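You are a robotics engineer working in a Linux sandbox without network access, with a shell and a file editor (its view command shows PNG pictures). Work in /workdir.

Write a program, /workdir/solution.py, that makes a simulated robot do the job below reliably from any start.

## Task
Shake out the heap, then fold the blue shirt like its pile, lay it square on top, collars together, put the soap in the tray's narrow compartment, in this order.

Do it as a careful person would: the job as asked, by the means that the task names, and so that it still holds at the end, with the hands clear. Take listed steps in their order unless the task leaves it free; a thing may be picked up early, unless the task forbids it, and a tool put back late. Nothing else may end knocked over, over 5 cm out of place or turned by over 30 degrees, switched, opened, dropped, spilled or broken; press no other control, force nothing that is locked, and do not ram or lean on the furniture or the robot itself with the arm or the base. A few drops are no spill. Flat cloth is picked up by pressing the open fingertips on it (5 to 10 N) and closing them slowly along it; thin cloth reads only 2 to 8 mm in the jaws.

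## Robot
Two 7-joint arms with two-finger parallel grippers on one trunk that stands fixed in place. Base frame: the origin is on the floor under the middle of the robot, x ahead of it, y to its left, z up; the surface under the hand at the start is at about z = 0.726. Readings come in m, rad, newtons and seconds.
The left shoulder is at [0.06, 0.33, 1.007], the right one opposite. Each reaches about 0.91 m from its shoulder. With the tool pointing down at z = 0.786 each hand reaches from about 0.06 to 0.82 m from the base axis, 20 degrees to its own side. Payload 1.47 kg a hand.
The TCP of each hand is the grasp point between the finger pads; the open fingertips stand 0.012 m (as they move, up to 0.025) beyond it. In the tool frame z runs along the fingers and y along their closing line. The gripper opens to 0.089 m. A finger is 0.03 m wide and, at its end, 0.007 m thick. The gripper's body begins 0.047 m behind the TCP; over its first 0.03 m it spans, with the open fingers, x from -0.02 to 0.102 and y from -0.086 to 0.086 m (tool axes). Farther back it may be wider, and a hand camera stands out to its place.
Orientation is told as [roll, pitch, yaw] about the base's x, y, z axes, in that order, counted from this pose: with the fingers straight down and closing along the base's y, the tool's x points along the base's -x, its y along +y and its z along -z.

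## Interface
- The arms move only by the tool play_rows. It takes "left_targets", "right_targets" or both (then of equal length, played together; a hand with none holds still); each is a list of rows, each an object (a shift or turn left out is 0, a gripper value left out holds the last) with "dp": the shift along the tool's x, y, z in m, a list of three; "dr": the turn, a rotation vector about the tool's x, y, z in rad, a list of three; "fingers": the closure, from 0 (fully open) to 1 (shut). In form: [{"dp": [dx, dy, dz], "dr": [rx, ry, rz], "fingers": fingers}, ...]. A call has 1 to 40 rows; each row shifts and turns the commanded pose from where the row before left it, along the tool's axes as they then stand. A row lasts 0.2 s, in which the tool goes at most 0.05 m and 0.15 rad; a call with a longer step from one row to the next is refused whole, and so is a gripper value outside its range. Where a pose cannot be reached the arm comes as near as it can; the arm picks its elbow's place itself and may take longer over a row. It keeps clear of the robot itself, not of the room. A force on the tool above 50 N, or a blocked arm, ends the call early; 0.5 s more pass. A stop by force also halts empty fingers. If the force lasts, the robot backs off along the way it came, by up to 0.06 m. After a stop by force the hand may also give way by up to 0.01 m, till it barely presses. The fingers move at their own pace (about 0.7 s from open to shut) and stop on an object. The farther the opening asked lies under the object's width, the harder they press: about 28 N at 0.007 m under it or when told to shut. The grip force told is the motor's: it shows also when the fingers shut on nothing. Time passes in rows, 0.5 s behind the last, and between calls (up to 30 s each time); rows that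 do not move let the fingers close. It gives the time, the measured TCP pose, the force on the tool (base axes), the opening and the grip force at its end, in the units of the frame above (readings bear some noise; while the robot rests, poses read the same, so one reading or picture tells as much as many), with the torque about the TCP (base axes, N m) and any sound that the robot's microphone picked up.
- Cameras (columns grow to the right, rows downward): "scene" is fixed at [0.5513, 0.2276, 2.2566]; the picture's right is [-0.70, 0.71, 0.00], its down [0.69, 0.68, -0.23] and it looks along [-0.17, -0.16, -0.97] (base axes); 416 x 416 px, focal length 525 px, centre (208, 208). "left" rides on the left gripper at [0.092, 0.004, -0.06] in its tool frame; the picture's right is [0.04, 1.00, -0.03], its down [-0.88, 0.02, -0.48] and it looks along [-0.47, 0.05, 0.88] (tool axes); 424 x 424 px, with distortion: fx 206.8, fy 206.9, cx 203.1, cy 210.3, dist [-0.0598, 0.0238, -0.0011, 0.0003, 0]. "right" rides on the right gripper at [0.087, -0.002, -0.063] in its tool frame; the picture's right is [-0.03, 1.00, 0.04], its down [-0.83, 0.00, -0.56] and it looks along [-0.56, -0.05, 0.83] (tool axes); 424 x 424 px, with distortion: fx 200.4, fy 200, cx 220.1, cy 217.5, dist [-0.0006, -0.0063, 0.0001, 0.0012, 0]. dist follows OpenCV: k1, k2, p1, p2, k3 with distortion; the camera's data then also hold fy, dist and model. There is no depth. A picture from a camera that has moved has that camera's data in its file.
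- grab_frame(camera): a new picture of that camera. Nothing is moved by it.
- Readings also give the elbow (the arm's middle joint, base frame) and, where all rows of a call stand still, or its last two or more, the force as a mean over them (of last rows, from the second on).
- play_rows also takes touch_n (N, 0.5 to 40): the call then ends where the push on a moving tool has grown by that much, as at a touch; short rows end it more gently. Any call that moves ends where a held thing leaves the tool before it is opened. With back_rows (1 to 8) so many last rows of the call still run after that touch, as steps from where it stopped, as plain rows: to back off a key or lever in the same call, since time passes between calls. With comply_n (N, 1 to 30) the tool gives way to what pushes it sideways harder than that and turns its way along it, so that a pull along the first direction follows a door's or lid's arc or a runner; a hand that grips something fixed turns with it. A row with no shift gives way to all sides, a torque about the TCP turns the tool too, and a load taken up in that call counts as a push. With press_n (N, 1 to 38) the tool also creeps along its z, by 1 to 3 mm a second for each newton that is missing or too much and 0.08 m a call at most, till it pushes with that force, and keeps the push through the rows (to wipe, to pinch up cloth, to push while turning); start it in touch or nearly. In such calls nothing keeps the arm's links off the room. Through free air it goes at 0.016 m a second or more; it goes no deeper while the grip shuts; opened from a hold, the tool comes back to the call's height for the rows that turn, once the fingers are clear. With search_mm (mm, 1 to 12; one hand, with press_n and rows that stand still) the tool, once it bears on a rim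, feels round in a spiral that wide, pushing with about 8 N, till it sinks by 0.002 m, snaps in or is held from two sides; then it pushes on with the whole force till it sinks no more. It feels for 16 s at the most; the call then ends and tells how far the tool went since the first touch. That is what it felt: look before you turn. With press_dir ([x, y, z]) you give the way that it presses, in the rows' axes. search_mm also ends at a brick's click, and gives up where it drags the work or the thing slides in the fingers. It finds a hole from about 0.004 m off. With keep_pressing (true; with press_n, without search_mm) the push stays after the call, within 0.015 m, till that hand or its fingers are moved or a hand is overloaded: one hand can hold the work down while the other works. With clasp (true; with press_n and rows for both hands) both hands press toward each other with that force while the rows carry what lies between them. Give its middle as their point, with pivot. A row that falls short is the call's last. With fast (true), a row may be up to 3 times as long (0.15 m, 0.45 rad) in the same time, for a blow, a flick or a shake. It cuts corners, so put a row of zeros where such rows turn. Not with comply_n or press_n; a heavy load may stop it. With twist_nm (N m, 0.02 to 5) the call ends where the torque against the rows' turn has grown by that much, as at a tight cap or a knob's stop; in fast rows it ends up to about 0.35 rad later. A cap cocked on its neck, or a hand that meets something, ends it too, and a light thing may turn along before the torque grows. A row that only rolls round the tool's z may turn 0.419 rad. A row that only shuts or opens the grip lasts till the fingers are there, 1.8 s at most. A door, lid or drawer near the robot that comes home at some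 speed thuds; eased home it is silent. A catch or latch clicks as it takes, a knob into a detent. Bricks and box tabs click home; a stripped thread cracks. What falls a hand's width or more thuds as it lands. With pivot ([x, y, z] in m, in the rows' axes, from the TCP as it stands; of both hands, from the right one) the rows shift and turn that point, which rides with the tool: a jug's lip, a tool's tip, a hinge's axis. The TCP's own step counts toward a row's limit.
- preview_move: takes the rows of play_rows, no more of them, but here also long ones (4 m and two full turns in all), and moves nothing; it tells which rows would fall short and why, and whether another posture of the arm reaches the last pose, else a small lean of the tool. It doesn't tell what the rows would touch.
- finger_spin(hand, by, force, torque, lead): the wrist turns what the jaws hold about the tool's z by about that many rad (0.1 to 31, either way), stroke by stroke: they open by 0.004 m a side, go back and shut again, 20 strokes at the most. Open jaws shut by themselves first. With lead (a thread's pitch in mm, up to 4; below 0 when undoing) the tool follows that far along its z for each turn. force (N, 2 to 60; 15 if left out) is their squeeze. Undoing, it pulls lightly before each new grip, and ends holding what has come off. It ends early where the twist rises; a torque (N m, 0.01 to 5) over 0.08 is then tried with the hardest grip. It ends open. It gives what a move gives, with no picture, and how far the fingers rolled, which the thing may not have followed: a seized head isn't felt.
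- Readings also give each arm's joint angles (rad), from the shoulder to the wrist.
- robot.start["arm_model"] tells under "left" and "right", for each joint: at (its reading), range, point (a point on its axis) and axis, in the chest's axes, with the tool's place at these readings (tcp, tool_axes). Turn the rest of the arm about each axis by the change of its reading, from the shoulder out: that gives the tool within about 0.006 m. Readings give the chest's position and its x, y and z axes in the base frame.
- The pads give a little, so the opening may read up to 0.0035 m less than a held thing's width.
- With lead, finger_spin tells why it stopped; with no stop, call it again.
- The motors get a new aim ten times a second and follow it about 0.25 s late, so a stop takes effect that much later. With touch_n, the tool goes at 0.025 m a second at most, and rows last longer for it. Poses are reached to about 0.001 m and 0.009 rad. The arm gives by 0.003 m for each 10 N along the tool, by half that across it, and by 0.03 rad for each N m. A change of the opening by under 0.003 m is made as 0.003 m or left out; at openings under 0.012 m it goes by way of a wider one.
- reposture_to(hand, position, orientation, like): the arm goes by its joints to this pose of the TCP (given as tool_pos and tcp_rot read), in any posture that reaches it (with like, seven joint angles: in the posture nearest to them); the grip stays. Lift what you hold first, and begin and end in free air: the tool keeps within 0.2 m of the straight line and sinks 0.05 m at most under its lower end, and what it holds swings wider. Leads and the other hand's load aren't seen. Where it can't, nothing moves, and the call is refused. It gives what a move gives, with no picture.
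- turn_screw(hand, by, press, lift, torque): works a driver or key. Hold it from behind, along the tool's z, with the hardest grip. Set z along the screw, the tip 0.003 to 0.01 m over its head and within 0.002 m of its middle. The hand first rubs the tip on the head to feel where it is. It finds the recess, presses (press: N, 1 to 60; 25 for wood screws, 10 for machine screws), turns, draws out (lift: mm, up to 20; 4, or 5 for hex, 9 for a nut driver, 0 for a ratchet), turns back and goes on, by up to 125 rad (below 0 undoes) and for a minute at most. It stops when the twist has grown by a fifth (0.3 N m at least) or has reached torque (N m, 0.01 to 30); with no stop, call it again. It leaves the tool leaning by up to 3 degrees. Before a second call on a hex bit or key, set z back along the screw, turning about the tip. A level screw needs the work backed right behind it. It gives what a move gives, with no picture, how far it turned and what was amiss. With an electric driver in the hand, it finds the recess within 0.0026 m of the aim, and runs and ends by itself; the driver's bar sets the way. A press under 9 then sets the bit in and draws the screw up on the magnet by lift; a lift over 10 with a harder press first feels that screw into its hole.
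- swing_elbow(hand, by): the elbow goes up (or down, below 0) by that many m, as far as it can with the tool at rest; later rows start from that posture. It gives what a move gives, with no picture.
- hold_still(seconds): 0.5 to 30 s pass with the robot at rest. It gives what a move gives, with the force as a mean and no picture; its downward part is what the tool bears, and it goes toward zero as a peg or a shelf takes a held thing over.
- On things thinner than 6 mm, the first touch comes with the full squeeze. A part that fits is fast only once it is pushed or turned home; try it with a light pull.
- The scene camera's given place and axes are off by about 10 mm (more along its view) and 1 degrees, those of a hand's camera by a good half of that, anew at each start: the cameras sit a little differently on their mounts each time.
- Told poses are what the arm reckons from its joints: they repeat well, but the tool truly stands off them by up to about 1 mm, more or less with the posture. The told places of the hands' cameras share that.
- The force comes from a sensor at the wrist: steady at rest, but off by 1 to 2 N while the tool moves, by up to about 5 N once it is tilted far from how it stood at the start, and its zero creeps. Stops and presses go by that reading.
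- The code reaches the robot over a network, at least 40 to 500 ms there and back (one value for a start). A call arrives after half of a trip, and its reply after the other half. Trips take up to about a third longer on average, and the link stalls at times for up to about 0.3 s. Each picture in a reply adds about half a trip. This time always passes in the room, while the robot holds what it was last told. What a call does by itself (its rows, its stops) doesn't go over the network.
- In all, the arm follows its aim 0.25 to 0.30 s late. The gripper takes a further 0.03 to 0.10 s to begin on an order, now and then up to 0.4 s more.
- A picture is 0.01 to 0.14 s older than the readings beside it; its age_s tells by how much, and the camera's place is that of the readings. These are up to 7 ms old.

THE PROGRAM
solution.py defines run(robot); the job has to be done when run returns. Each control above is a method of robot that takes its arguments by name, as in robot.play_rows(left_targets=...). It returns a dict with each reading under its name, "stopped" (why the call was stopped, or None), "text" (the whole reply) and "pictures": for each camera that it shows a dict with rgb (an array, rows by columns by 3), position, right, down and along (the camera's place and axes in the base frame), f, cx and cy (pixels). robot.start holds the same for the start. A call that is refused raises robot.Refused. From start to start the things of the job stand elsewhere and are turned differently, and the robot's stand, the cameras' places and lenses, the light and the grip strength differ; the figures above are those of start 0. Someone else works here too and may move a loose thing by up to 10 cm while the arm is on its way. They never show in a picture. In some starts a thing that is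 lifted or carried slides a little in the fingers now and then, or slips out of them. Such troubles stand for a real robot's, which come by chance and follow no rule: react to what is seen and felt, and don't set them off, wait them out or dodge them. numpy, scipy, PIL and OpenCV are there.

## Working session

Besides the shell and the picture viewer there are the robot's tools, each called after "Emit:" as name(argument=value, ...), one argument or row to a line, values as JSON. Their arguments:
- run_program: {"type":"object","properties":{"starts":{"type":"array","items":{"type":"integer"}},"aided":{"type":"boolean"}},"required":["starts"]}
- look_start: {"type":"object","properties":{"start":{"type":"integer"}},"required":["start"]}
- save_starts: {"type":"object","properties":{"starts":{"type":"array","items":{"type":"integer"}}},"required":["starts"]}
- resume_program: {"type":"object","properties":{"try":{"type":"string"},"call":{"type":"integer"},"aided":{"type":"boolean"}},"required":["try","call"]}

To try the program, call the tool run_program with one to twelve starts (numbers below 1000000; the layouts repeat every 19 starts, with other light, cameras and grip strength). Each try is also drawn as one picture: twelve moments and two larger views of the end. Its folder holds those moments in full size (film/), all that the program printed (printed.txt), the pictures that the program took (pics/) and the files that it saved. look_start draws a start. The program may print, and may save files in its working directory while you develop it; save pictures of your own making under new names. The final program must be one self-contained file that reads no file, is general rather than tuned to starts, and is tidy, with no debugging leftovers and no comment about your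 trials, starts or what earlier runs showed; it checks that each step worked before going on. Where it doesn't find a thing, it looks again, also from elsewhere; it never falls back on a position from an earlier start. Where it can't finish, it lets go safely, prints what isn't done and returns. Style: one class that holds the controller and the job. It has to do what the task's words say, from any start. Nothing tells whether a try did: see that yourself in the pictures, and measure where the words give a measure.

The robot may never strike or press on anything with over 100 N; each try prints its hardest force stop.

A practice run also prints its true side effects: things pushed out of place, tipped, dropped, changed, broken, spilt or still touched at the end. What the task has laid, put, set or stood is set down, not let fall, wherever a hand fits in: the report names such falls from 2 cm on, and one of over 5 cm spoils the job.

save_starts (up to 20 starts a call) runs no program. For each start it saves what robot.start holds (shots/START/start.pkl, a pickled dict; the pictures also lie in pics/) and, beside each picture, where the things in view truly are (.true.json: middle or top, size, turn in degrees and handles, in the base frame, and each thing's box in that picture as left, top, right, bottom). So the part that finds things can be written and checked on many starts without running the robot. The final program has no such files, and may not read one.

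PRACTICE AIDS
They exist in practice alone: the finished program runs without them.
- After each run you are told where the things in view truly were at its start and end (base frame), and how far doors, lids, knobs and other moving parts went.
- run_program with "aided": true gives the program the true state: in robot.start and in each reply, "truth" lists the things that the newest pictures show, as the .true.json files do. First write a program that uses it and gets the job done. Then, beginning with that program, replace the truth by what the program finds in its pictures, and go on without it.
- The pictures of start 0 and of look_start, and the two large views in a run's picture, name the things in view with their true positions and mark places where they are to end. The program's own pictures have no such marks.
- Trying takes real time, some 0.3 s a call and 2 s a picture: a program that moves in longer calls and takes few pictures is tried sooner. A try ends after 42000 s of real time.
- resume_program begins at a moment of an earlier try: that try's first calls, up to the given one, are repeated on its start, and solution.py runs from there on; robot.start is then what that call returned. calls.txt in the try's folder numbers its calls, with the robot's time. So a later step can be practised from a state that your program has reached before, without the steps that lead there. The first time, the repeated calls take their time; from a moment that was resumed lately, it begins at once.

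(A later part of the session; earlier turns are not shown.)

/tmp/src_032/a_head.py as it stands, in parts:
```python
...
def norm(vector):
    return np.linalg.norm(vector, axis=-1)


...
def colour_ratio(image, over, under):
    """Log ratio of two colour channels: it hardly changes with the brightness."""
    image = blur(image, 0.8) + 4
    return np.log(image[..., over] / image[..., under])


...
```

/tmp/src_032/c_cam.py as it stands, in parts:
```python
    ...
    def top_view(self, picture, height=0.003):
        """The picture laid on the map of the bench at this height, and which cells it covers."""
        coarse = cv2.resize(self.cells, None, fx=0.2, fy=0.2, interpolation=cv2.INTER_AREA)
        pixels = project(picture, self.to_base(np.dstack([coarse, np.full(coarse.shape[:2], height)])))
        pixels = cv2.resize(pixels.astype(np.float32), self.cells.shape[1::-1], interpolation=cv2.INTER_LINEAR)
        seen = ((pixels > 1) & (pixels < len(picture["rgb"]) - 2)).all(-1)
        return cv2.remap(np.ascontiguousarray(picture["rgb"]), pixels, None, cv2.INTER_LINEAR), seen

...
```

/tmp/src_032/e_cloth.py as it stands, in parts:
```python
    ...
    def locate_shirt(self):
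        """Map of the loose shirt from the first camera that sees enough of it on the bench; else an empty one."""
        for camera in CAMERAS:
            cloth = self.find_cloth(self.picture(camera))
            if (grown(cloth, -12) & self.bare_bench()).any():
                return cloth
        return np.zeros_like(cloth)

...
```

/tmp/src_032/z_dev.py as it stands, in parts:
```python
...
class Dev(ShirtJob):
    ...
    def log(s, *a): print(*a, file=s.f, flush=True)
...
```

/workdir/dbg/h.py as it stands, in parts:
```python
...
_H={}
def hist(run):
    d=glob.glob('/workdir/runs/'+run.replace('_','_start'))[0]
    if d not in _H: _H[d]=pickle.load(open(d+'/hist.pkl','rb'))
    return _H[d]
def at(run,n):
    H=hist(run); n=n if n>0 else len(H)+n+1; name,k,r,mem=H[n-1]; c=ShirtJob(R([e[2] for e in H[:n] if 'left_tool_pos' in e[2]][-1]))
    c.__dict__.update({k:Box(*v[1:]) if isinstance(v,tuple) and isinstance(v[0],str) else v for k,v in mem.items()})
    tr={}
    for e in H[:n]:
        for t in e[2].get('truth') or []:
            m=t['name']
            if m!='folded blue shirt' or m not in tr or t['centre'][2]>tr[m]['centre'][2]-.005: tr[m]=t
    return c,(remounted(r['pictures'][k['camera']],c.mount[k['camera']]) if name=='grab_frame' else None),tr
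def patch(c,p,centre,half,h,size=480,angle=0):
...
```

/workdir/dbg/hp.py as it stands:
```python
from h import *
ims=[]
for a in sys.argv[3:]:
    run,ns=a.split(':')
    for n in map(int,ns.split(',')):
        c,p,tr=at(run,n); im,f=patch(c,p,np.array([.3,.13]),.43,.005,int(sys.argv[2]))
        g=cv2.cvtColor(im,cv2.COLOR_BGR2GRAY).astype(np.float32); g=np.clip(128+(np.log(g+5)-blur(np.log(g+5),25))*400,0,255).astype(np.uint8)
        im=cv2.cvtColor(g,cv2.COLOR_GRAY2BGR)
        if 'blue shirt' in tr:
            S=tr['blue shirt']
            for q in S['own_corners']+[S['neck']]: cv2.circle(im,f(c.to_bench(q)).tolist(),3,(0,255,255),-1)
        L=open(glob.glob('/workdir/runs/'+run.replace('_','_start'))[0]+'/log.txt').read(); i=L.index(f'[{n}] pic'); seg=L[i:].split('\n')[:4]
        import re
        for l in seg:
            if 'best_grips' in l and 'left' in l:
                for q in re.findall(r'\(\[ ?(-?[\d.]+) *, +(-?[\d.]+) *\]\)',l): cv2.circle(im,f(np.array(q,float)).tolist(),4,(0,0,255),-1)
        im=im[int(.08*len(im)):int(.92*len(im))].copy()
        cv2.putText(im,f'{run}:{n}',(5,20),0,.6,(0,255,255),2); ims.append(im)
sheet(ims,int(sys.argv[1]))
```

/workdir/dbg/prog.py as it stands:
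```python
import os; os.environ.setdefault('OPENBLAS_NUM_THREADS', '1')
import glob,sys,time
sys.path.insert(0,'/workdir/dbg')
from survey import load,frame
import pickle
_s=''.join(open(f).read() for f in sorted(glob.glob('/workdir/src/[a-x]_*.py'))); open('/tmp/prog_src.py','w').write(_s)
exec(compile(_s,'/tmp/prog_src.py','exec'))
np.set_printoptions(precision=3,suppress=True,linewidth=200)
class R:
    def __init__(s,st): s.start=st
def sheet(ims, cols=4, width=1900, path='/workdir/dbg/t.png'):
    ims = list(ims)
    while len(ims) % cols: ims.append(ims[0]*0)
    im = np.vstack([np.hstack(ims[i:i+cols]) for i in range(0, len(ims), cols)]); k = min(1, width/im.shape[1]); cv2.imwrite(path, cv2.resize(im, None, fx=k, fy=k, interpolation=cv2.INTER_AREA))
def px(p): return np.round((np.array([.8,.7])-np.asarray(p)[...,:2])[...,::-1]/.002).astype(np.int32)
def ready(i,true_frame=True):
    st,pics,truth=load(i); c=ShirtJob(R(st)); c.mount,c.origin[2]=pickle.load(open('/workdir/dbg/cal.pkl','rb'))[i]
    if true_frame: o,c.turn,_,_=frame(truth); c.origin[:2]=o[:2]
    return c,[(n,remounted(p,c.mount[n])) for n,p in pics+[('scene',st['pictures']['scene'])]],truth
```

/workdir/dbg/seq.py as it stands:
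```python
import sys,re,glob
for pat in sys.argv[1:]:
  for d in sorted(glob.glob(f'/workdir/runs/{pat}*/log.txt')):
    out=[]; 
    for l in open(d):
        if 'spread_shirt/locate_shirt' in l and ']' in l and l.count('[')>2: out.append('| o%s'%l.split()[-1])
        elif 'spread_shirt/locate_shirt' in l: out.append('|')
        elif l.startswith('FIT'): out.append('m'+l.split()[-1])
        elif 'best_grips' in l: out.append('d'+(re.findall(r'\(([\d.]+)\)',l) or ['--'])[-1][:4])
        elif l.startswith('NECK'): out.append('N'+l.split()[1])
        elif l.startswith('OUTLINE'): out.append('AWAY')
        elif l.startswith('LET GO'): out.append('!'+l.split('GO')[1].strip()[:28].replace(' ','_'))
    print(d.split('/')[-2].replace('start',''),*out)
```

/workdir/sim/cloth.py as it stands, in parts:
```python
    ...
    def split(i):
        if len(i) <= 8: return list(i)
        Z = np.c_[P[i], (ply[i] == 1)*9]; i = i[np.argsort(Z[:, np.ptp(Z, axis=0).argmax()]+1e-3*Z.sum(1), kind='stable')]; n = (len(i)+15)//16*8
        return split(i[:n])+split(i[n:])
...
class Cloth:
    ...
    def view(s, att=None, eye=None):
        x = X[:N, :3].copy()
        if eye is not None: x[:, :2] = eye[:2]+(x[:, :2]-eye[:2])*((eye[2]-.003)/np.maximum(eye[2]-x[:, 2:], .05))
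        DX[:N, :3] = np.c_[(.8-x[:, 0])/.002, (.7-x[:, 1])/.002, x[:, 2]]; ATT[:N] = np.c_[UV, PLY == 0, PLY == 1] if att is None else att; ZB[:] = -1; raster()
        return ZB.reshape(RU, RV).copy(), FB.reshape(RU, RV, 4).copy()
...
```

Emit:
run_program(
  starts=[171,190,209,173,192,177,196,178,197,179,198,176],
  aided=true,
)

```text
start 171: the program ran to its end; ended at 377 s after 191 calls; force stops 0; side effects: shirt basket was pushed out of place; picture: runs/033_start171/film.png
truly, at the start (base frame, m): blue shirt middle [0.577, -0.004, 0.77], its own corners (two of the hem, then the upper outer ends) [[0.67, 0.004, 0.729], [0.567, -0.022, 0.728], [0.657, 0.121, 0.738], [0.646, -0.063, 0.727]], the middle of its top edge [0.468, 0.027, 0.73], 12% lying open; soap middle [0.46, 0.447, 0.739], turned -130.0 degrees; tray's narrow compartment top [0.403, -0.457, 0.73], turned -88.0 degrees; washing basket middle [0.681, 0.368, 0.772], turned 1.0 degrees
truly, at the end (base frame, m): blue shirt middle [0.532, 0.149, 0.733], its own corners (two of the hem, then the upper outer ends) [[0.376, -0.167, 0.737], [0.72, -0.197, 0.728], [0.816, 0.334, 0.729], [0.442, 0.317, 0.743]], the middle of its top edge [0.514, 0.445, 0.73], 80% lying open; soap middle [0.953, 0.419, 0.743], turned -179.0 degrees; tray's narrow compartment top [0.403, -0.457, 0.73], turned -88.0 degrees

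start 190: the program ran to its end; ended at 401 s after 192 calls; force stops 0; side effects: shirt basket was pushed out of place; picture: runs/033_start190/film.png
truly, at the start (base frame, m): blue shirt middle [0.577, -0.004, 0.77], its own corners (two of the hem, then the upper outer ends) [[0.67, 0.004, 0.729], [0.567, -0.022, 0.728], [0.657, 0.121, 0.738], [0.646, -0.063, 0.727]], the middle of its top edge [0.468, 0.027, 0.73], 12% lying open; soap middle [0.46, 0.447, 0.739], turned -130.0 degrees; tray's narrow compartment top [0.403, -0.457, 0.73], turned -88.0 degrees; washing basket middle [0.681, 0.368, 0.772], turned 1.0 degrees
truly, at the end (base frame, m): blue shirt middle [0.543, 0.137, 0.733], its own corners (two of the hem, then the upper outer ends) [[0.373, -0.2, 0.73], [0.656, -0.217, 0.728], [0.84, 0.297, 0.73], [0.451, 0.326, 0.732]], the middle of its top edge [0.541, 0.434, 0.728], 76% lying open; soap middle [0.955, 0.409, 0.743], turned 180.0 degrees; tray's narrow compartment top [0.403, -0.457, 0.73], turned -88.0 degrees

start 209: the program ran to its end; ended at 422 s after 195 calls; force stops 0; side effects: shirt basket was pushed out of place; picture: runs/033_start209/film.png
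truly, at the start (base frame, m): blue shirt middle [0.577, -0.004, 0.77], its own corners (two of the hem, then the upper outer ends) [[0.67, 0.004, 0.729], [0.567, -0.022, 0.728], [0.657, 0.121, 0.738], [0.646, -0.063, 0.727]], the middle of its top edge [0.468, 0.027, 0.73], 12% lying open; soap middle [0.46, 0.447, 0.739], turned -130.0 degrees; tray's narrow compartment top [0.403, -0.457, 0.73], turned -88.0 degrees; washing basket middle [0.681, 0.368, 0.772], turned 1.0 degrees
truly, at the end (base frame, m): blue shirt middle [0.516, 0.159, 0.732], its own corners (two of the hem, then the upper outer ends) [[0.38, -0.166, 0.735], [0.613, -0.201, 0.728], [0.838, 0.301, 0.732], [0.455, 0.381, 0.737]], the middle of its top edge [0.522, 0.45, 0.729], 74% lying open; soap middle [0.964, 0.406, 0.743], turned -1.0 degrees; tray's narrow compartment top [0.403, -0.457, 0.73], turned -88.0 degrees

start 173: the program ran to its end; ended at 368 s after 186 calls; force stops 0; side effects: shirt basket hangs over the edge; picture: runs/033_start173/film.png
truly, at the start (base frame, m): blue shirt middle [0.536, -0.031, 0.771], its own corners (two of the hem, then the upper outer ends) [[0.629, -0.021, 0.731], [0.526, -0.05, 0.729], [0.613, 0.095, 0.739], [0.605, -0.089, 0.728]], the middle of its top edge [0.426, -0.002, 0.732], 12% lying open; soap middle [0.358, 0.327, 0.74], turned -27.0 degrees; tray's narrow compartment top [0.394, -0.504, 0.732], turned -88.0 degrees
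truly, at the end (base frame, m): blue shirt middle [0.494, 0.103, 0.733], its own corners (two of the hem, then the upper outer ends) [[0.32, -0.245, 0.734], [0.729, -0.238, 0.729], [0.769, 0.31, 0.733], [0.391, 0.275, 0.739]], the middle of its top edge [0.454, 0.399, 0.739], 82% lying open; soap middle [0.915, 0.391, 0.744], turned 2.0 degrees; tray's narrow compartment top [0.394, -0.504, 0.732], turned -88.0 degrees

start 192: the program ran to its end; ended at 364 s after 184 calls; force stops 0; side effects: shirt basket hangs over the edge; picture: runs/033_start192/film.png
truly, at the start (base frame, m): blue shirt middle [0.536, -0.031, 0.771], its own corners (two of the hem, then the upper outer ends) [[0.629, -0.021, 0.731], [0.526, -0.05, 0.729], [0.613, 0.095, 0.739], [0.605, -0.089, 0.728]], the middle of its top edge [0.426, -0.002, 0.732], 12% lying open; soap middle [0.358, 0.327, 0.74], turned -27.0 degrees; tray's narrow compartment top [0.394, -0.504, 0.732], turned -88.0 degrees
truly, at the end (base frame, m): blue shirt middle [0.469, 0.121, 0.734], its own corners (two of the hem, then the upper outer ends) [[0.332, -0.208, 0.775], [0.627, -0.205, 0.734], [0.8, 0.255, 0.729], [0.394, 0.301, 0.733]], the middle of its top edge [0.461, 0.411, 0.742], 74% lying open; soap middle [0.915, 0.393, 0.744], turned 2.0 degrees; tray's narrow compartment top [0.394, -0.504, 0.732], turned -88.0 degrees

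start 177: the program ran to its end; ended at 395 s after 192 calls; force stops 0; side effects: shirt basket was pushed out of place; picture: runs/033_start177/film.png
truly, at the start (base frame, m): blue shirt middle [0.556, 0.061, 0.773], its own corners (two of the hem, then the upper outer ends) [[0.649, 0.058, 0.732], [0.543, 0.044, 0.73], [0.65, 0.176, 0.741], [0.617, -0.006, 0.73]], the middle of its top edge [0.451, 0.105, 0.733], 12% lying open; soap middle [0.441, 0.458, 0.742], turned 74.0 degrees; tray's narrow compartment top [0.33, -0.384, 0.733], turned -98.0 degrees
truly, at the end (base frame, m): blue shirt middle [0.537, 0.19, 0.735], its own corners (two of the hem, then the upper outer ends) [[0.326, -0.149, 0.739], [0.69, -0.184, 0.731], [0.87, 0.306, 0.73], [0.458, 0.37, 0.743]], the middle of its top edge [0.542, 0.473, 0.733], 79% lying open; soap middle [0.97, 0.431, 0.746], turned 173.0 degrees; tray's narrow compartment top [0.33, -0.384, 0.733], turned -98.0 degrees

start 196: the program ran to its end; ended at 384 s after 189 calls; force stops 0; side effects: shirt basket was pushed out of place; picture: runs/033_start196/film.png
truly, at the start (base frame, m): blue shirt middle [0.556, 0.061, 0.773], its own corners (two of the hem, then the upper outer ends) [[0.649, 0.058, 0.732], [0.543, 0.044, 0.73], [0.65, 0.176, 0.741], [0.617, -0.006, 0.73]], the middle of its top edge [0.451, 0.105, 0.733], 12% lying open; soap middle [0.441, 0.458, 0.742], turned 74.0 degrees; tray's narrow compartment top [0.33, -0.384, 0.733], turned -98.0 degrees; washing basket middle [0.728, 0.418, 0.772], turned 5.0 degrees
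truly, at the end (base frame, m): blue shirt middle [0.521, 0.186, 0.735], its own corners (two of the hem, then the upper outer ends) [[0.329, -0.134, 0.731], [0.63, -0.204, 0.731], [0.873, 0.284, 0.73], [0.459, 0.389, 0.738]], the middle of its top edge [0.552, 0.474, 0.739], 76% lying open; soap middle [0.979, 0.422, 0.746], turned 173.0 degrees; tray's narrow compartment top [0.33, -0.384, 0.733], turned -98.0 degrees

start 178: the program ran to its end; ended at 425 s after 189 calls; force stops 0; side effects: shirt basket was pushed out of place; picture: runs/033_start178/film.png
truly, at the start (base frame, m): blue shirt middle [0.572, -0.072, 0.775], its own corners (two of the hem, then the upper outer ends) [[0.666, -0.069, 0.735], [0.56, -0.089, 0.733], [0.659, 0.048, 0.743], [0.637, -0.135, 0.732]], the middle of its top edge [0.465, -0.034, 0.736], 12% lying open; soap middle [0.458, 0.304, 0.745], turned -36.0 degrees; tray's narrow compartment top [0.369, -0.515, 0.735], turned -96.0 degrees; folded blue shirt middle [0.611, -0.544, 0.765], turned -94.0 degrees; orange van tray middle [0.573, -0.536, 0.741], turned -96.0 degrees; folded blue shirt middle [0.628, -0.543, 0.744], turned -97.0 degrees
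truly, at the end (base frame, m): blue shirt middle [0.527, 0.071, 0.738], its own corners (two of the hem, then the upper outer ends) [[0.368, -0.273, 0.737], [0.688, -0.3, 0.737], [0.834, 0.236, 0.746], [0.45, 0.246, 0.742]], the middle of its top edge [0.531, 0.342, 0.754], 76% lying open; soap middle [0.951, 0.322, 0.749], turned -2.0 degrees; tray's narrow compartment top [0.369, -0.515, 0.735], turned -96.0 degrees

start 197: the program ran to its end; ended at 437 s after 200 calls; force stops 0; side effects: shirt basket was pushed out of place; picture: runs/033_start197/film.png
truly, at the start (base frame, m): blue shirt middle [0.572, -0.072, 0.775], its own corners (two of the hem, then the upper outer ends) [[0.666, -0.069, 0.735], [0.56, -0.089, 0.733], [0.659, 0.048, 0.743], [0.637, -0.135, 0.732]], the middle of its top edge [0.465, -0.034, 0.736], 12% lying open; soap middle [0.458, 0.304, 0.745], turned -36.0 degrees; tray's narrow compartment top [0.369, -0.515, 0.735], turned -96.0 degrees; washing basket middle [0.716, 0.327, 0.774], turned 19.0 degrees; orange van tray middle [0.573, -0.536, 0.741], turned -96.0 degrees; folded blue shirt middle [0.611, -0.544, 0.765], turned -94.0 degrees
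truly, at the end (base frame, m): blue shirt middle [0.517, 0.054, 0.738], its own corners (two of the hem, then the upper outer ends) [[0.377, -0.25, 0.734], [0.612, -0.206, 0.733], [0.832, 0.191, 0.734], [0.452, 0.249, 0.737]], the middle of its top edge [0.531, 0.344, 0.741], 72% lying open; soap middle [0.95, 0.318, 0.749], turned -2.0 degrees; tray's narrow compartment top [0.369, -0.515, 0.735], turned -96.0 degrees

start 179: the program ran to its end; ended at 410 s after 193 calls; force stops 0; side effects: shirt basket hangs over the edge; picture: runs/033_start179/film.png
truly, at the start (base frame, m): blue shirt middle [0.528, -0.054, 0.782], its own corners (two of the hem, then the upper outer ends) [[0.621, -0.048, 0.742], [0.517, -0.072, 0.74], [0.611, 0.069, 0.75], [0.595, -0.114, 0.739]], the middle of its top edge [0.419, -0.02, 0.743], 12% lying open; soap middle [0.417, 0.374, 0.751], turned 38.0 degrees; tray's narrow compartment top [0.342, -0.49, 0.742], turned -94.0 degrees; folded blue shirt middle [0.579, -0.511, 0.772], turned -93.0 degrees
truly, at the end (base frame, m): blue shirt middle [0.474, 0.075, 0.744], its own corners (two of the hem, then the upper outer ends) [[0.32, -0.234, 0.74], [0.527, -0.235, 0.74], [0.829, 0.203, 0.739], [0.4, 0.266, 0.744]], the middle of its top edge [0.485, 0.368, 0.74], 75% lying open; soap middle [0.925, 0.345, 0.755], turned -1.0 degrees; tray's narrow compartment top [0.342, -0.49, 0.742], turned -94.0 degrees

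start 198: the program ran to its end; ended at 389 s after 193 calls; force stops 0; side effects: shirt basket hangs over the edge; picture: runs/033_start198/film.png
truly, at the start (base frame, m): blue shirt middle [0.528, -0.054, 0.782], its own corners (two of the hem, then the upper outer ends) [[0.621, -0.048, 0.742], [0.517, -0.072, 0.74], [0.611, 0.069, 0.75], [0.595, -0.114, 0.739]], the middle of its top edge [0.419, -0.02, 0.743], 12% lying open; soap middle [0.417, 0.374, 0.751], turned 38.0 degrees; tray's narrow compartment top [0.342, -0.49, 0.742], turned -94.0 degrees
truly, at the end (base frame, m): blue shirt middle [0.48, 0.086, 0.745], its own corners (two of the hem, then the upper outer ends) [[0.327, -0.238, 0.75], [0.563, -0.289, 0.74], [0.788, 0.221, 0.74], [0.408, 0.291, 0.75]], the middle of its top edge [0.503, 0.371, 0.743], 74% lying open; soap middle [0.933, 0.343, 0.755], turned -2.0 degrees; tray's narrow compartment top [0.342, -0.49, 0.742], turned -94.0 degrees
truly, parts that move: window handle turns from 0 (shut) to 90 (open) degrees: 0 at the start, 0 to 0 on the way, 0 at the end

start 176: the program ran to its end; ended at 457 s after 190 calls; force stops 0; side effects: shirt basket hangs over the edge; picture: runs/033_start176/film.png
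truly, at the start (base frame, m): blue shirt middle [0.443, -0.12, 0.773], its own corners (two of the hem, then the upper outer ends) [[0.35, -0.122, 0.732], [0.455, -0.103, 0.731], [0.356, -0.24, 0.741], [0.379, -0.057, 0.73]], the middle of its top edge [0.55, -0.158, 0.733], 12% lying open; soap middle [0.338, 0.272, 0.743], turned 71.0 degrees; tray's narrow compartment top [0.255, -0.593, 0.733], turned -93.0 degrees; folded blue shirt middle [0.496, -0.611, 0.762], turned -92.0 degrees; folded blue shirt middle [0.513, -0.607, 0.742], turned -95.0 degrees; orange van tray middle [0.458, -0.605, 0.738], turned -93.0 degrees; washing basket middle [0.623, 0.207, 0.771], turned 11.0 degrees
truly, at the end (base frame, m): blue shirt middle [0.396, -0.094, 0.736], its own corners (two of the hem, then the upper outer ends) [[0.247, 0.24, 0.731], [0.501, 0.243, 0.73], [0.738, -0.253, 0.73], [0.323, -0.281, 0.744]], the middle of its top edge [0.386, -0.391, 0.731], 73% lying open; soap middle [0.888, 0.224, 0.747], turned 177.0 degrees; tray's narrow compartment top [0.256, -0.598, 0.733], turned -93.0 degrees
```

```bash
cd /workdir; python3 dbg/seq.py 033; grep -E "TILT|SAG" runs/033_*/log.txt | sed 's/runs.033_start//; s/.log.txt//; s/\.0\b//g; s/,//g'
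```

```text
033_171 m0.22 d0.07 m0.35 m0.22 d0.12 m0.35 m0.28 d0.08 m0.27 d0.03
033_173 m0.22 d0.06 m0.35 m0.21 d0.04 m0.39 m0.23 d0.05 m0.27 d0.04
033_176 m0.26 d0.11 m0.27 m0.24 d0.09 m0.31 m0.29 d0.12 m0.41 d0.07
033_177 m0.24 d0.03 m0.42 m0.23 d0.05 m0.24 m0.25 d0.06 m0.34 d0.02
033_178 m0.28 d0.09 m0.40 m0.23 d0.05 m0.34 m0.23 d0.05 m0.36 d0.03
033_179 m0.24 d0.05 m0.42 m0.23 d0.06 m0.39 m0.22 d0.07 m0.42 d0.11
033_190 m0.23 d0.06 m0.40 m0.23 d0.04 m0.35 m0.24 d0.06 m0.42 d0.12
033_192 m0.24 d0.06 m0.45 m0.28 d0.05 m0.40 m0.25 d0.09 m0.39 d0.07
033_196 m0.23 d0.05 m0.46 m0.22 d0.07 m0.35 m0.24 d0.05 m0.37 d0.06
033_197 !the_soap_is_not_in_the_jaws m0.23 d0.06 m0.60 m0.26 d0.08 m0.49 m0.25 d0.06 m0.44 d0.14
033_198 m0.23 d0.03 m0.40 m0.24 d0.06 m0.29 m0.25 d0.06 m0.43 d0.09
033_209 m0.26 d0.04 m0.41 m0.25 d0.05 m0.37 m0.27 d0.04 m0.32 d0.06
171:SAG -0.07
171:TILT 0 [-2 -0 -0] [-5 -5 -35] [-4 43 -57] [4 53 -7] [-1 59 -24]
171:TILT 0.07 [-2 -0 -0] [-5 -1 -36] [-8 49 -51] [5 53 0] [-0 60 -17]
171:TILT 0.13 [-2 -0 0] [-4 2 -36] [-4 54 -46] [5 53 6] [3 60 -9]
171:SAG -0.13
171:SAG -0.07
173:SAG -0.13
173:TILT 0 [-0 -0 -1] [-2 -5 -36] [-9 45 -57] [2 51 -8] [-1 59 -23]
173:TILT 0.07 [-0 -0 -0] [-1 -1 -36] [-7 52 -51] [5 51 -1] [-0 61 -15]
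173:TILT 0.13 [-1 -0 -0] [-2 2 -36] [-5 56 -45] [5 51 5] [0 62 -8]
173:SAG -0.07
173:SAG -0.13
176:SAG 0.07
176:TILT 0 [-1 0 -2] [6 3 -41] [3 -49 -57] [4 -53 -8] [-0 -62 -22]
176:TILT 0.07 [-2 0 -1] [1 -2 -41] [-4 -55 -50] [4 -54 -1] [2 -61 -14]
176:TILT 0.13 [-2 0 -1] [-1 -6 -41] [-5 -59 -44] [5 -53 4] [4 -57 -9]
176:SAG 0.13
176:SAG 0.07
177:SAG -0.13
177:TILT 0 [-3 -2 -1] [-2 -7 -34] [-4 42 -58] [2 50 -7] [1 57 -23]
177:TILT 0.07 [-3 -2 -1] [-3 -4 -35] [-6 48 -52] [3 50 -1] [1 59 -16]
177:TILT 0.13 [-3 -3 -0] [-1 1 -36] [-1 54 -46] [4 50 5] [5 58 -9]
177:SAG -0.07
177:SAG -0.13
178:SAG -0.13
178:TILT 0 [-2 -1 -3] [2 -5 -35] [-5 45 -58] [2 52 -9] [-0 59 -23]
178:TILT 0.07 [-2 -1 -3] [2 -1 -36] [-4 52 -52] [4 53 -2] [2 60 -16]
178:TILT 0.13 [-3 -1 -2] [-1 2 -36] [-3 56 -45] [4 53 5] [5 57 -8]
178:SAG -0.07
178:SAG -0.13
179:SAG -0.07
179:TILT 0 [-2 -5 -1] [-1 -3 -33] [-3 41 -57] [3 49 -8] [-1 57 -23]
179:TILT 0.07 [-2 -5 -0] [-5 -3 -33] [-3 48 -51] [4 49 -1] [1 59 -15]
179:TILT 0.13 [-2 -5 -1] [-2 -2 -33] [-4 52 -46] [4 49 4] [2 58 -9]
179:SAG -0.13
179:SAG -0.07
190:SAG -0.07
190:TILT 0 [-3 -0 -2] [0 -5 -35] [-4 42 -58] [3 50 -8] [1 57 -24]
190:TILT 0.07 [-3 -0 -1] [2 -4 -35] [-5 49 -52] [4 51 -1] [3 57 -16]
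190:TILT 0.13 [-3 -0 -1] [-2 -0 -35] [-4 54 -46] [4 50 5] [5 55 -9]
190:SAG -0.13
190:SAG -0.07
192:SAG -0.07
192:TILT 0 [-2 -0 -3] [8 2 -32] [-8 43 -57] [2 52 -6] [-0 58 -24]
192:TILT 0.07 [-3 -0 -2] [-0 -3 -32] [-5 48 -52] [5 53 0] [0 60 -17]
192:TILT 0.13 [-3 -0 -2] [1 1 -32] [-3 54 -46] [4 52 6] [2 60 -9]
192:SAG -0.13
192:SAG -0.07
196:SAG -0.07
196:TILT 0 [2 0 0] [-7 2 -34] [-6 43 -57] [3 52 -7] [4 58 -23]
196:TILT 0.07 [2 0 -1] [-8 3 -34] [-4 48 -52] [6 53 -0] [3 60 -16]
196:TILT 0.13 [2 0 -1] [-4 6 -35] [1 53 -46] [6 53 6] [6 59 -9]
196:SAG -0.13
196:SAG -0.07
197:SAG -0.07
197:TILT 0 [2 -1 -1] [1 13 -31] [-2 39 -57] [2 49 -9] [-1 56 -23]
197:TILT 0.07 [2 -1 -1] [-1 14 -31] [-1 46 -52] [3 50 -2] [1 57 -15]
197:TILT 0.13 [1 -1 -2] [-4 16 -30] [-3 50 -46] [3 50 4] [3 54 -9]
197:SAG -0.13
197:SAG -0.07
198:SAG -0.07
198:TILT 0 [-0 -3 -3] [1 -4 -32] [-5 40 -57] [2 50 -7] [-2 57 -23]
198:TILT 0.07 [-1 -3 -3] [2 -4 -32] [-7 47 -51] [3 51 -1] [-1 59 -15]
198:TILT 0.13 [-1 -3 -3] [-0 -1 -32] [-5 52 -45] [3 50 5] [0 59 -9]
198:SAG -0.13
198:SAG -0.07
209:SAG -0.13
209:TILT 0 [-0 -3 -5] [3 -6 -32] [-4 41 -57] [1 54 -8] [-1 59 -24]
209:TILT 0.07 [-1 -2 -6] [-3 -4 -33] [-4 48 -52] [3 55 -2] [-0 61 -17]
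209:TILT 0.13 [-2 -2 -5] [-3 -1 -33] [-3 53 -47] [4 54 5] [2 60 -10]
209:SAG -0.07
209:SAG -0.13
```

```bash
cd /workdir/dbg; python3 - <<'E' > /tmp/args
import re
for s in (171,173,176,179,197,198):
    L=open(f'/workdir/runs/033_start{s}/log.txt').read()
    ns=re.findall(r'\[(\d+)\] pic left experiment/locate_shirt.*\n(?:FIT|OUTLINE)',L)
    print(f'033_{s}:'+','.join(ns[:6]))
E
python3 hp.py 6 320 $(cat /tmp/args)
```

```text
(no output)
```

View /workdir/dbg/t.png

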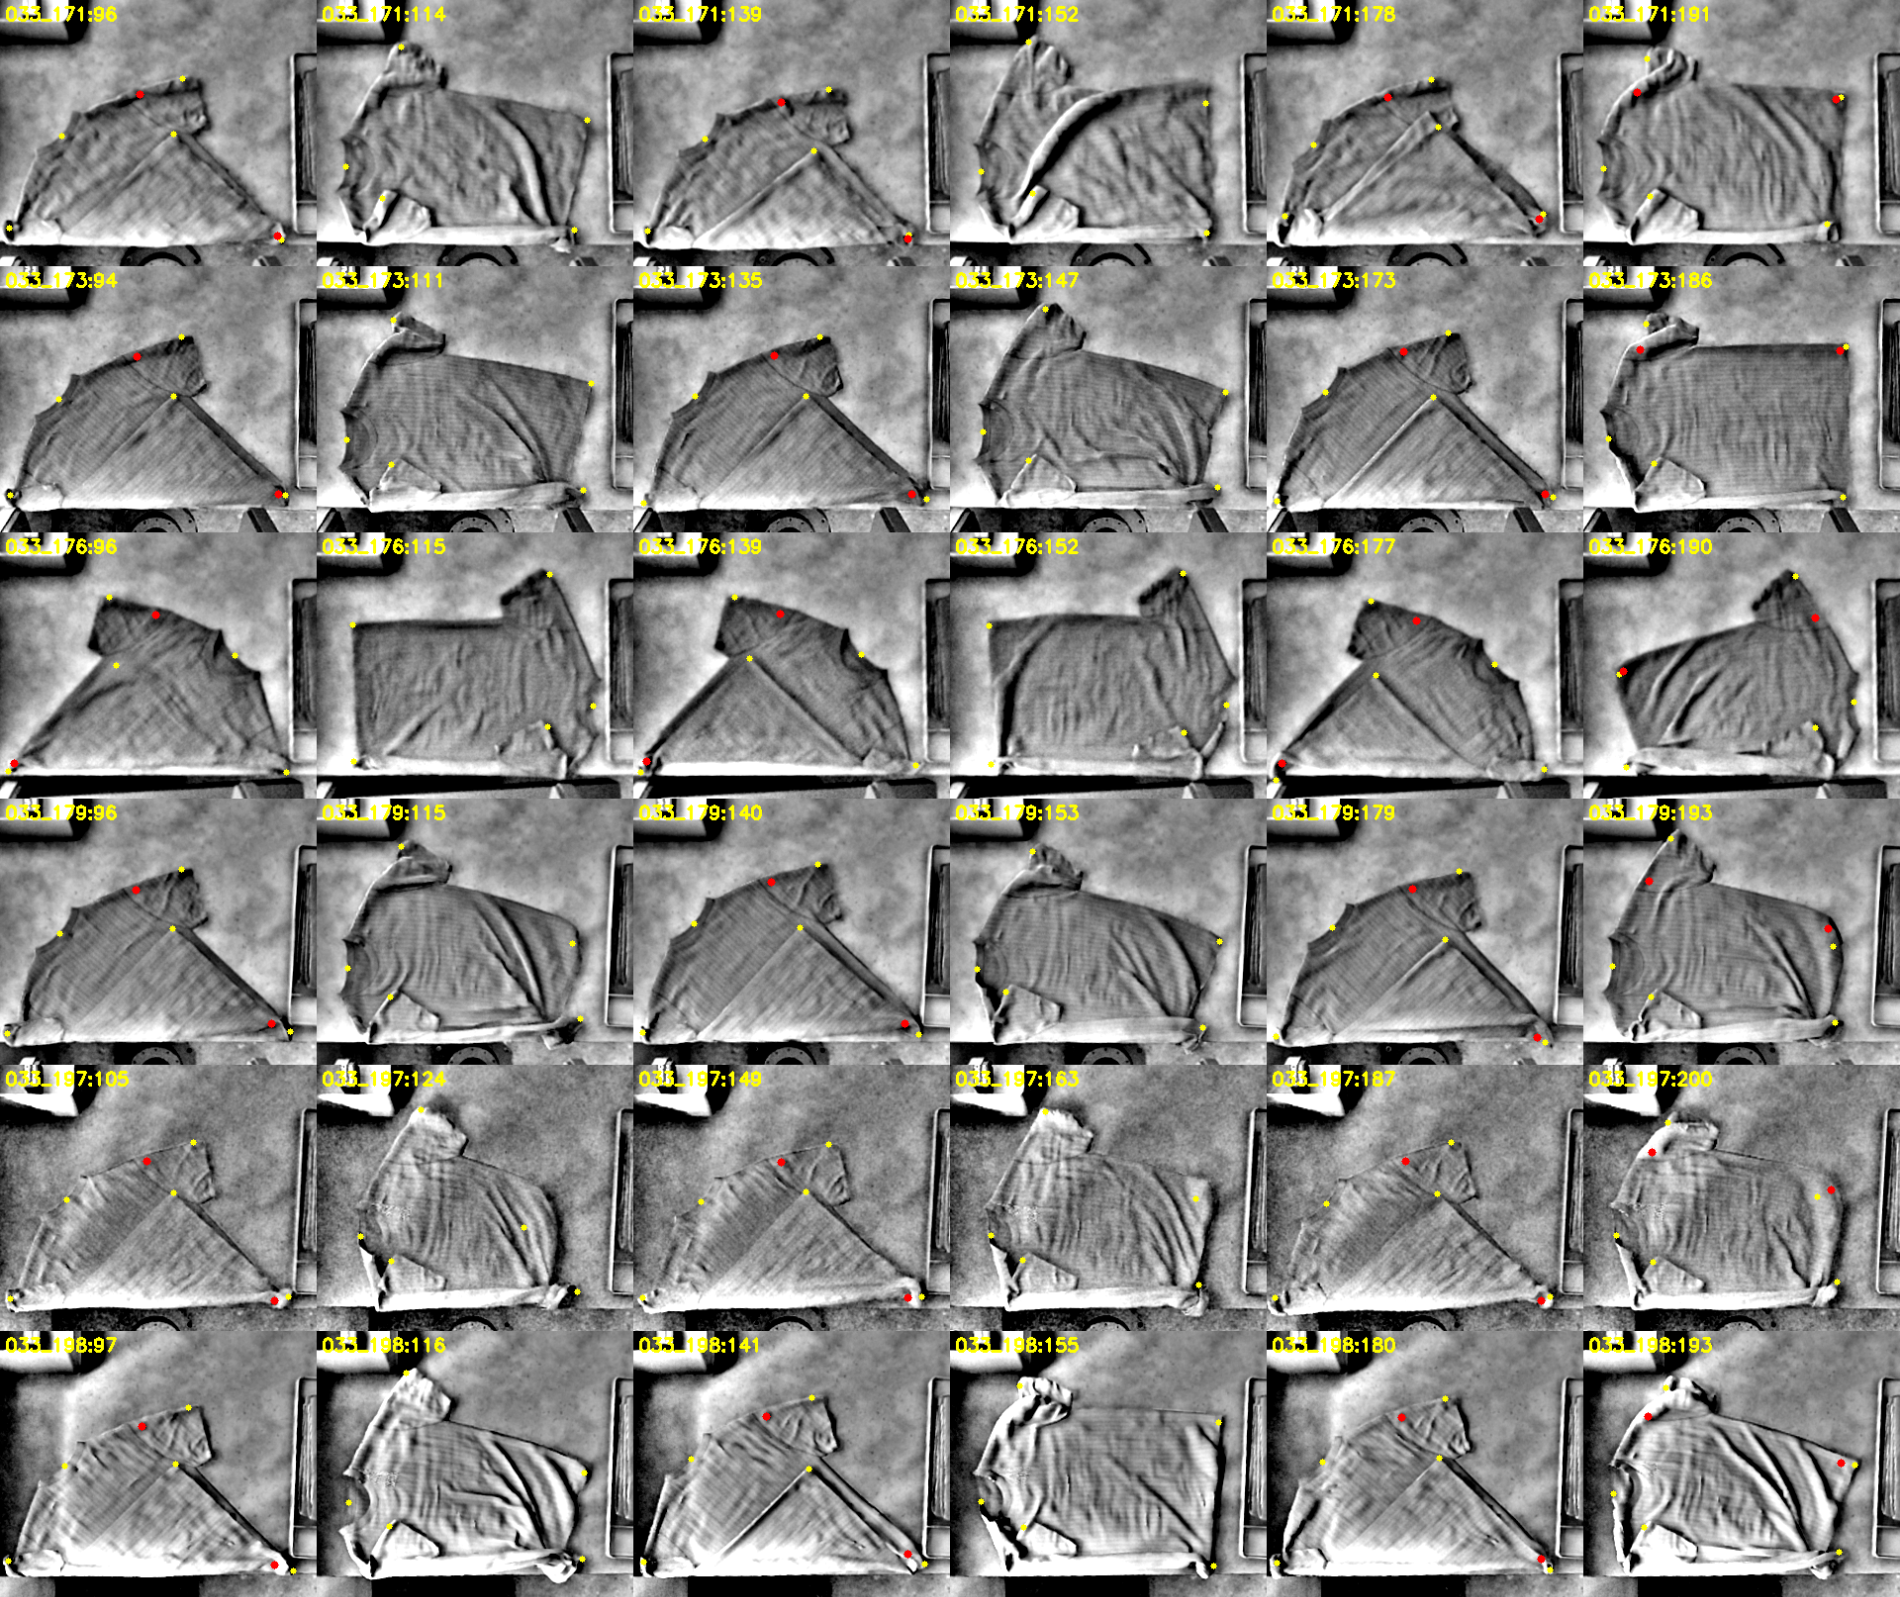

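```bash
cd /workdir/dbg; cat > tip.py <<'E'
import re,glob,sys,numpy as np
rows=[]
num=lambda s:np.array(re.findall(r'-?\d+\.?\d*(?:e-?\d+)?',s),float)
for d in sorted(sum([glob.glob(f'/workdir/runs/{a}_*') for a in sys.argv[1:]],[])):
    try: L=open(d+'/log.txt').read().split('\n')
    except: continue
    for i,l in enumerate(L):
        if 'best_grips ({' in l:
            g=num(l); G=g[:4].reshape(2,2)
            if G[:,0].min()>.07 or G[:,0].max()<.2: continue
            k=G[:,0].argmin(); K=num(L[i-2].split('locate_shirt')[1])
            if len(K)<16: continue
            K=K[:15].reshape(5,3)/100; a=np.linalg.norm(K[:2,:2]-G[k],axis=1).argmin()
            if np.linalg.norm(K[a,:2]-G[k])>.12: continue
            j=next((j for j in range(i,len(L)) if 'locate_shirt' in L[j]),None)
            if j is None: continue
            seg=L[i:j]; sag=[abs(num(s)[0]) for s in seg if s.startswith('SAG')] or [0]
            lay=[s for s in seg if 'lay_towards/lay' in s]
            if not lay: continue
            m=re.search('lr'[k]+r':\[(.*?)\] w=([\d.]+)',lay[0]); hand=num(m[1]); w=float(m[2])
            N=num(L[j].split('locate_shirt')[1]); K2=N[:15].reshape(5,3)/100; s=1-2*k
            F=[float(re.search('lr'[k]+r':\[.*?\] w=[\d.]+ F=\[(.*?)\]',q)[1].split()[-1]) for q in seg if '/pinch' in q][-2]
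            rows.append((d[-12:].replace('start',''),'lr'[k],sag[0],*np.round((G[k]-K[a,:2])*[100,-100*s],1),int(K[1-a,2]*100),F,w,round(100*np.linalg.norm(K2[1-a,:2]-hand[:2])),round(100*s*(K2[1-a,1]-hand[1])),N[15]))
print('run hand sag du dv(inward) flapz F w hemlen out open')
for r in sorted(rows,key=lambda r:r[8]): print(*r)
E
python3 tip.py 030 031 033
```

```text
run hand sag du dv(inward) flapz F w hemlen out open
030_150 r 0 5.6 -0.8 2 6.9 3.6 20 -2 0.73
030_135 r 0 2.8 1.4 2 7.4 3.2 21 -2 0.75
031_154 r 0 0.2 0.4 2 7.4 3.5 21 -3 0.75
030_150 r 0 3.4 -0.6 1 7.1 4.0 22 -1 0.74
031_154 r 0 3.0 -0.2 0 5.9 3.3 23 2 0.77
031_156 l 0 -0.6 0.6 3 7.8 3.1 23 -3 0.74
033_179 r 0.07 1.4 2.4 1 7.2 7.2 23 1 0.75
033_197 r 0.07 -0.8 3.2 1 8.3 7.3 23 -12 0.63
033_179 r 0.07 2.0 5.2 1 6.3 3.9 24 3 0.74
031_154 r 0 -0.8 0.6 1 5.5 3.3 25 0 0.8
033_176 l 0.07 4.4 2.0 1 8.3 5.3 25 4 0.73
033_179 r 0.13 3.0 4.2 1 6.2 4.5 25 6 0.72
033_192 r 0.07 2.4 3.2 1 6.8 5.2 26 4 0.74
033_198 r 0.07 1.6 5.4 1 6.5 5.6 26 5 0.74
031_154 r 0 0.6 2.6 3 4.4 5.3 27 2 0.76
031_169 r 0 1.6 2.4 2 7.8 3.8 27 5 0.75
033_197 r 0.13 -0.2 3.2 1 7.2 4.9 27 -1 0.7
033_209 r 0.13 -0.6 3.4 1 7.8 2.7 27 3 0.74
031_141 r 0 4.2 4.2 1 6.7 3.1 28 5 0.74
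031_152 r 0 -1.2 1.6 2 5.7 6.4 28 0 0.75
033_197 r 0.07 -1.0 2.2 2 6.9 5.7 28 -4 0.72
033_198 r 0.07 3.2 2.4 1 8.6 4.0 28 6 0.74
033_209 r 0.13 -0.8 6.4 1 6.1 3.2 28 7 0.73
030_133 r 0 2.6 1.2 1 7.6 4.4 29 6 0.75
030_150 r 0 -2.4 -0.2 2 6.1 3.2 29 2 0.73
031_140 r 0 0.4 1.8 1 7.8 4.9 29 6 0.76
031_152 r 0 0.0 3.6 1 7.6 5.3 29 -3 0.75
033_173 r 0.07 1.2 4.2 2 3.7 3.8 29 6 0.76
031_144 r 0 3.4 4.0 2 6.3 3.9 30 4 0.77
033_190 r 0.07 2.0 1.2 1 6.8 6.8 30 4 0.76
031_152 r 0 0.0 1.0 0 6.0 5.5 31 -7 0.79
033_178 r 0.13 4.0 0.2 2 7.0 3.4 31 5 0.74
033_192 r 0.07 -2.0 -0.8 1 6.3 2.3 31 -1 0.74
033_209 r 0.07 0.6 3.4 2 6.5 6.0 31 6 0.75
033_171 r 0.07 1.0 1.4 1 6.8 3.9 32 6 0.77
033_173 r 0.13 0.2 2.2 2 5.4 5.8 32 6 0.76
033_190 r 0.07 3.0 4.2 1 6.9 4.6 32 6 0.77
033_196 r 0.07 -2.0 -0.4 1 7.1 4.4 32 0 0.72
031_139 r 0 1.0 2.0 2 7.3 4.0 33 5 0.77
033_196 r 0.07 1.2 0.4 2 7.4 4.0 33 5 0.76
033_171 r 0.13 -0.6 0.2 1 6.1 3.7 35 2 0.77
033_177 r 0.13 1.6 4.8 2 7.7 4.0 35 6 0.79
033_178 r 0.07 1.0 2.4 2 7.7 4.9 35 6 0.79
033_178 r 0.13 2.4 1.8 2 7.4 4.6 35 5 0.76
033_190 r 0.13 0.8 3.2 1 6.5 4.6 35 4 0.79
033_192 r 0.13 0.0 2.4 1 7.4 6.4 36 10 0.82
033_171 r 0.07 -1.4 0.8 2 6.2 2.8 37 2 0.8
033_196 r 0.13 1.4 -0.4 2 5.7 4.4 37 1 0.78
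030_149 l 0 1.4 1.6 1 6.8 6.7 38 1 0.83
031_142 l 0 0.6 1.6 0 7.5 4.3 38 0 0.82
033_176 l 0.07 2.4 1.8 0 9.0 5.9 38 2 0.82
033_176 l 0.13 3.0 1.4 1 7.4 5.3 38 4 0.81
033_198 r 0.13 2.6 4.4 1 6.3 3.6 38 5 0.8
030_136 l 0 0.2 1.4 0 8.0 1.9 39 -5 0.83
031_167 l 0 4.0 0.6 0 5.6 3.9 39 3 0.82
033_177 r 0.13 0.0 2.2 1 5.3 3.5 39 3 0.79
030_138 l 0 2.0 0.8 0 8.0 3.2 40 1 0.86
030_147 l 0 1.0 0.2 0 8.3 2.8 41 -3 0.88
030_148 l 0 2.0 2.2 0 6.0 4.1 41 2 0.84
030_150 r 0 1.2 0.0 1 5.2 3.6 41 -40 0.43
033_173 r 0.13 1.2 2.2 1 7.7 3.5 41 3 0.82
030_146 l 0 0.4 1.6 0 8.3 2.5 42 -6 0.85
030_151 l 0 2.6 3.4 0 5.5 2.7 42 -4 0.76
031_145 l 0 0.2 0.2 0 6.2 4.0 42 1 0.86
031_156 l 0 0.4 0.6 1 6.5 3.6 42 -42 0.49
033_177 r 0.07 0.6 1.0 1 6.3 4.7 42 0 0.84
030_134 l 0 -0.6 1.6 0 7.7 5.1 43 1 0.83
030_137 r 0 0.6 -0.2 0 7.9 3.2 43 -1 0.83
```

```bash
cd /workdir/dbg; cat > /tmp/w.py <<'E'
from h import *
import h as HH
for d in sorted(glob.glob('/workdir/runs/03[0-2]_*')):
    run=d.split('/')[-1].replace('start',''); H=hist(run); out={'left':[],'right':[],'scene':[]}; sh={'left':[],'right':[],'scene':[]}
    for n,e in enumerate(H,1):
        if e[0]=='grab_frame':
            c,p,_=at(run,n); view,seen=c.top_view(p,.005); blue=colour_ratio(view,2,0); u,v=c.cells[...,0],c.cells[...,1]
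            b=seen&(u>0)&(u<.75)&(abs(v)<.55); sh[e[1]['camera']].append(np.percentile(blue[b],95)); b&=(blue>-.7)&(blue<.25)&(view.max(-1)<220)
            out[e[1]['camera']].append(np.median(blue[b]))
    print(run,*[f"{k}: first {o[0]:.2f} min {min(o):.2f} med {np.median(o):.2f} max {max(o):.2f} shirt {np.percentile(sh[k],70):.2f} |" for k,o in out.items() if k!='scene'],flush=True); HH._H.clear()
E
cp /tmp/w.py w.py; python3 w.py
```

```text
030_133 left: first -0.13 min -0.14 med -0.13 max -0.10 shirt 0.34 | right: first -0.16 min -0.17 med -0.16 max -0.16 shirt 0.43 |
030_134 left: first -0.02 min -0.03 med -0.01 max 0.04 shirt 0.50 | right: first -0.10 min -0.15 med -0.11 max -0.10 shirt 0.61 |
030_135 left: first -0.03 min -0.05 med -0.03 max -0.00 shirt 0.67 | right: first -0.10 min -0.11 med -0.10 max -0.10 shirt 0.65 |
030_136 left: first -0.23 min -0.23 med -0.23 max -0.20 shirt 0.37 | right: first -0.17 min -0.17 med -0.17 max -0.16 shirt 0.55 |
030_137 left: first -0.14 min -0.19 med -0.14 max -0.12 shirt 0.38 | right: first -0.13 min -0.17 med -0.15 max -0.13 shirt 0.62 |
030_138 left: first 0.02 min 0.01 med 0.02 max 0.06 shirt 0.63 | right: first -0.00 min -0.03 med -0.00 max 0.00 shirt 0.75 |
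030_146 left: first -0.04 min -0.04 med -0.04 max -0.03 shirt 0.44 | right: first 0.02 min -0.01 med 0.02 max 0.02 shirt 0.71 |
030_147 left: first -0.12 min -0.12 med -0.11 max -0.05 shirt 0.47 | right: first -0.10 min -0.12 med -0.10 max -0.09 shirt 0.66 |
030_148 left: first -0.22 min -0.23 med -0.22 max -0.15 shirt 0.29 | right: first -0.15 min -0.16 med -0.15 max -0.14 shirt 0.54 |
030_149 left: first 0.06 min 0.05 med 0.06 max 0.08 shirt 0.66 | right: first 0.07 min 0.05 med 0.06 max 0.07 shirt 0.68 |
030_150 left: first 0.01 min 0.00 med 0.01 max 0.03 shirt 0.55 | right: first -0.08 min -0.10 med -0.09 max -0.08 shirt 0.59 |
030_151 left: first -0.11 min -0.11 med -0.11 max -0.08 shirt 0.56 | right: first -0.19 min -0.22 med -0.19 max -0.18 shirt 0.62 |
031_139 left: first -0.10 min -0.10 med -0.10 max -0.06 shirt 0.48 | right: first -0.09 min -0.11 med -0.10 max -0.09 shirt 0.68 |
031_140 left: first -0.04 min -0.04 med -0.04 max -0.02 shirt 0.54 | right: first 0.06 min 0.06 med 0.06 max 0.07 shirt 0.82 |
031_141 left: first -0.13 min -0.13 med -0.12 max 0.00 shirt 0.50 | right: first -0.13 min -0.13 med -0.13 max -0.13 shirt 0.61 |
031_142 left: first -0.15 min -0.16 med -0.15 max -0.12 shirt 0.35 | right: first -0.08 min -0.12 med -0.09 max -0.08 shirt 0.63 |
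031_143 left: first -0.28 min -0.28 med -0.28 max -0.26 shirt 0.41 | right: first -0.25 min -0.26 med -0.25 max -0.24 shirt 0.57 |
031_144 left: first -0.10 min -0.10 med -0.10 max 0.03 shirt 0.49 | right: first -0.10 min -0.11 med -0.10 max -0.09 shirt 0.58 |
031_145 left: first 0.04 min 0.04 med 0.05 max 0.07 shirt 0.63 | right: first -0.11 min -0.13 med -0.11 max -0.10 shirt 0.57 |
031_152 left: first -0.07 min -0.08 med -0.07 max -0.02 shirt 0.73 | right: first -0.05 min -0.06 med -0.05 max -0.05 shirt 0.84 |
031_154 left: first 0.03 min 0.02 med 0.03 max 0.05 shirt 0.69 | right: first -0.10 min -0.10 med -0.10 max -0.09 shirt 0.64 |
031_156 left: first -0.18 min -0.18 med -0.17 max -0.12 shirt 0.51 | right: first -0.26 min -0.29 med -0.28 max -0.24 shirt 0.51 |
031_167 left: first -0.10 min -0.10 med -0.10 max -0.07 shirt 0.53 | right: first -0.14 min -0.19 med -0.14 max -0.13 shirt 0.60 |
031_169 left: first -0.09 min -0.10 med -0.09 max -0.08 shirt 0.47 | right: first -0.13 min -0.14 med -0.13 max -0.13 shirt 0.62 |
032_170 left: first -0.18 min -0.19 med -0.17 max -0.14 shirt 0.37 | right: first -0.15 min -0.16 med -0.15 max 0.17 shirt 0.44 |
032_171 left: first 0.05 min 0.04 med 0.05 max 0.08 shirt 0.67 | right: first -0.01 min -0.01 med -0.01 max -0.01 shirt 0.72 |
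032_172 left: first -0.13 min -0.13 med -0.13 max -0.11 shirt 0.52 | right: first -0.10 min -0.11 med -0.10 max -0.10 shirt 0.75 |
032_173 left: first -0.23 min -0.23 med -0.22 max -0.11 shirt 0.43 | right: first -0.08 min -0.10 med -0.08 max -0.08 shirt 0.72 |
032_174 left: first -0.15 min -0.15 med -0.15 max -0.11 shirt 0.44 | right: first -0.12 min -0.13 med -0.12 max -0.12 shirt 0.45 |
032_175 left: first -0.22 min -0.23 med -0.22 max -0.20 shirt 0.39 | right: first -0.27 min -0.28 med -0.27 max 0.19 shirt 0.40 |
032_176 left: first 0.05 min 0.04 med 0.05 max 0.07 shirt 0.56 | right: first 0.08 min 0.05 med 0.07 max 0.08 shirt 0.76 |
032_177 left: first -0.14 min -0.14 med -0.13 max -0.09 shirt 0.55 | right: first -0.12 min -0.14 med -0.12 max -0.11 shirt 0.78 |
032_178 left: first -0.05 min -0.05 med -0.05 max -0.03 shirt 0.61 | right: first -0.11 min -0.12 med -0.11 max -0.11 shirt 0.60 |
032_179 left: first -0.07 min -0.08 med -0.07 max -0.03 shirt 0.58 | right: first -0.07 min -0.08 med -0.07 max -0.06 shirt 0.62 |
032_180 left: first -0.10 min -0.11 med -0.09 max -0.08 shirt 0.55 | right: first -0.05 min -0.09 med -0.06 max -0.05 shirt 0.85 |
032_181 left: first -0.12 min -0.12 med -0.12 max -0.04 shirt 0.54 | right: first -0.10 min -0.11 med -0.11 max -0.10 shirt 0.60 |
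```

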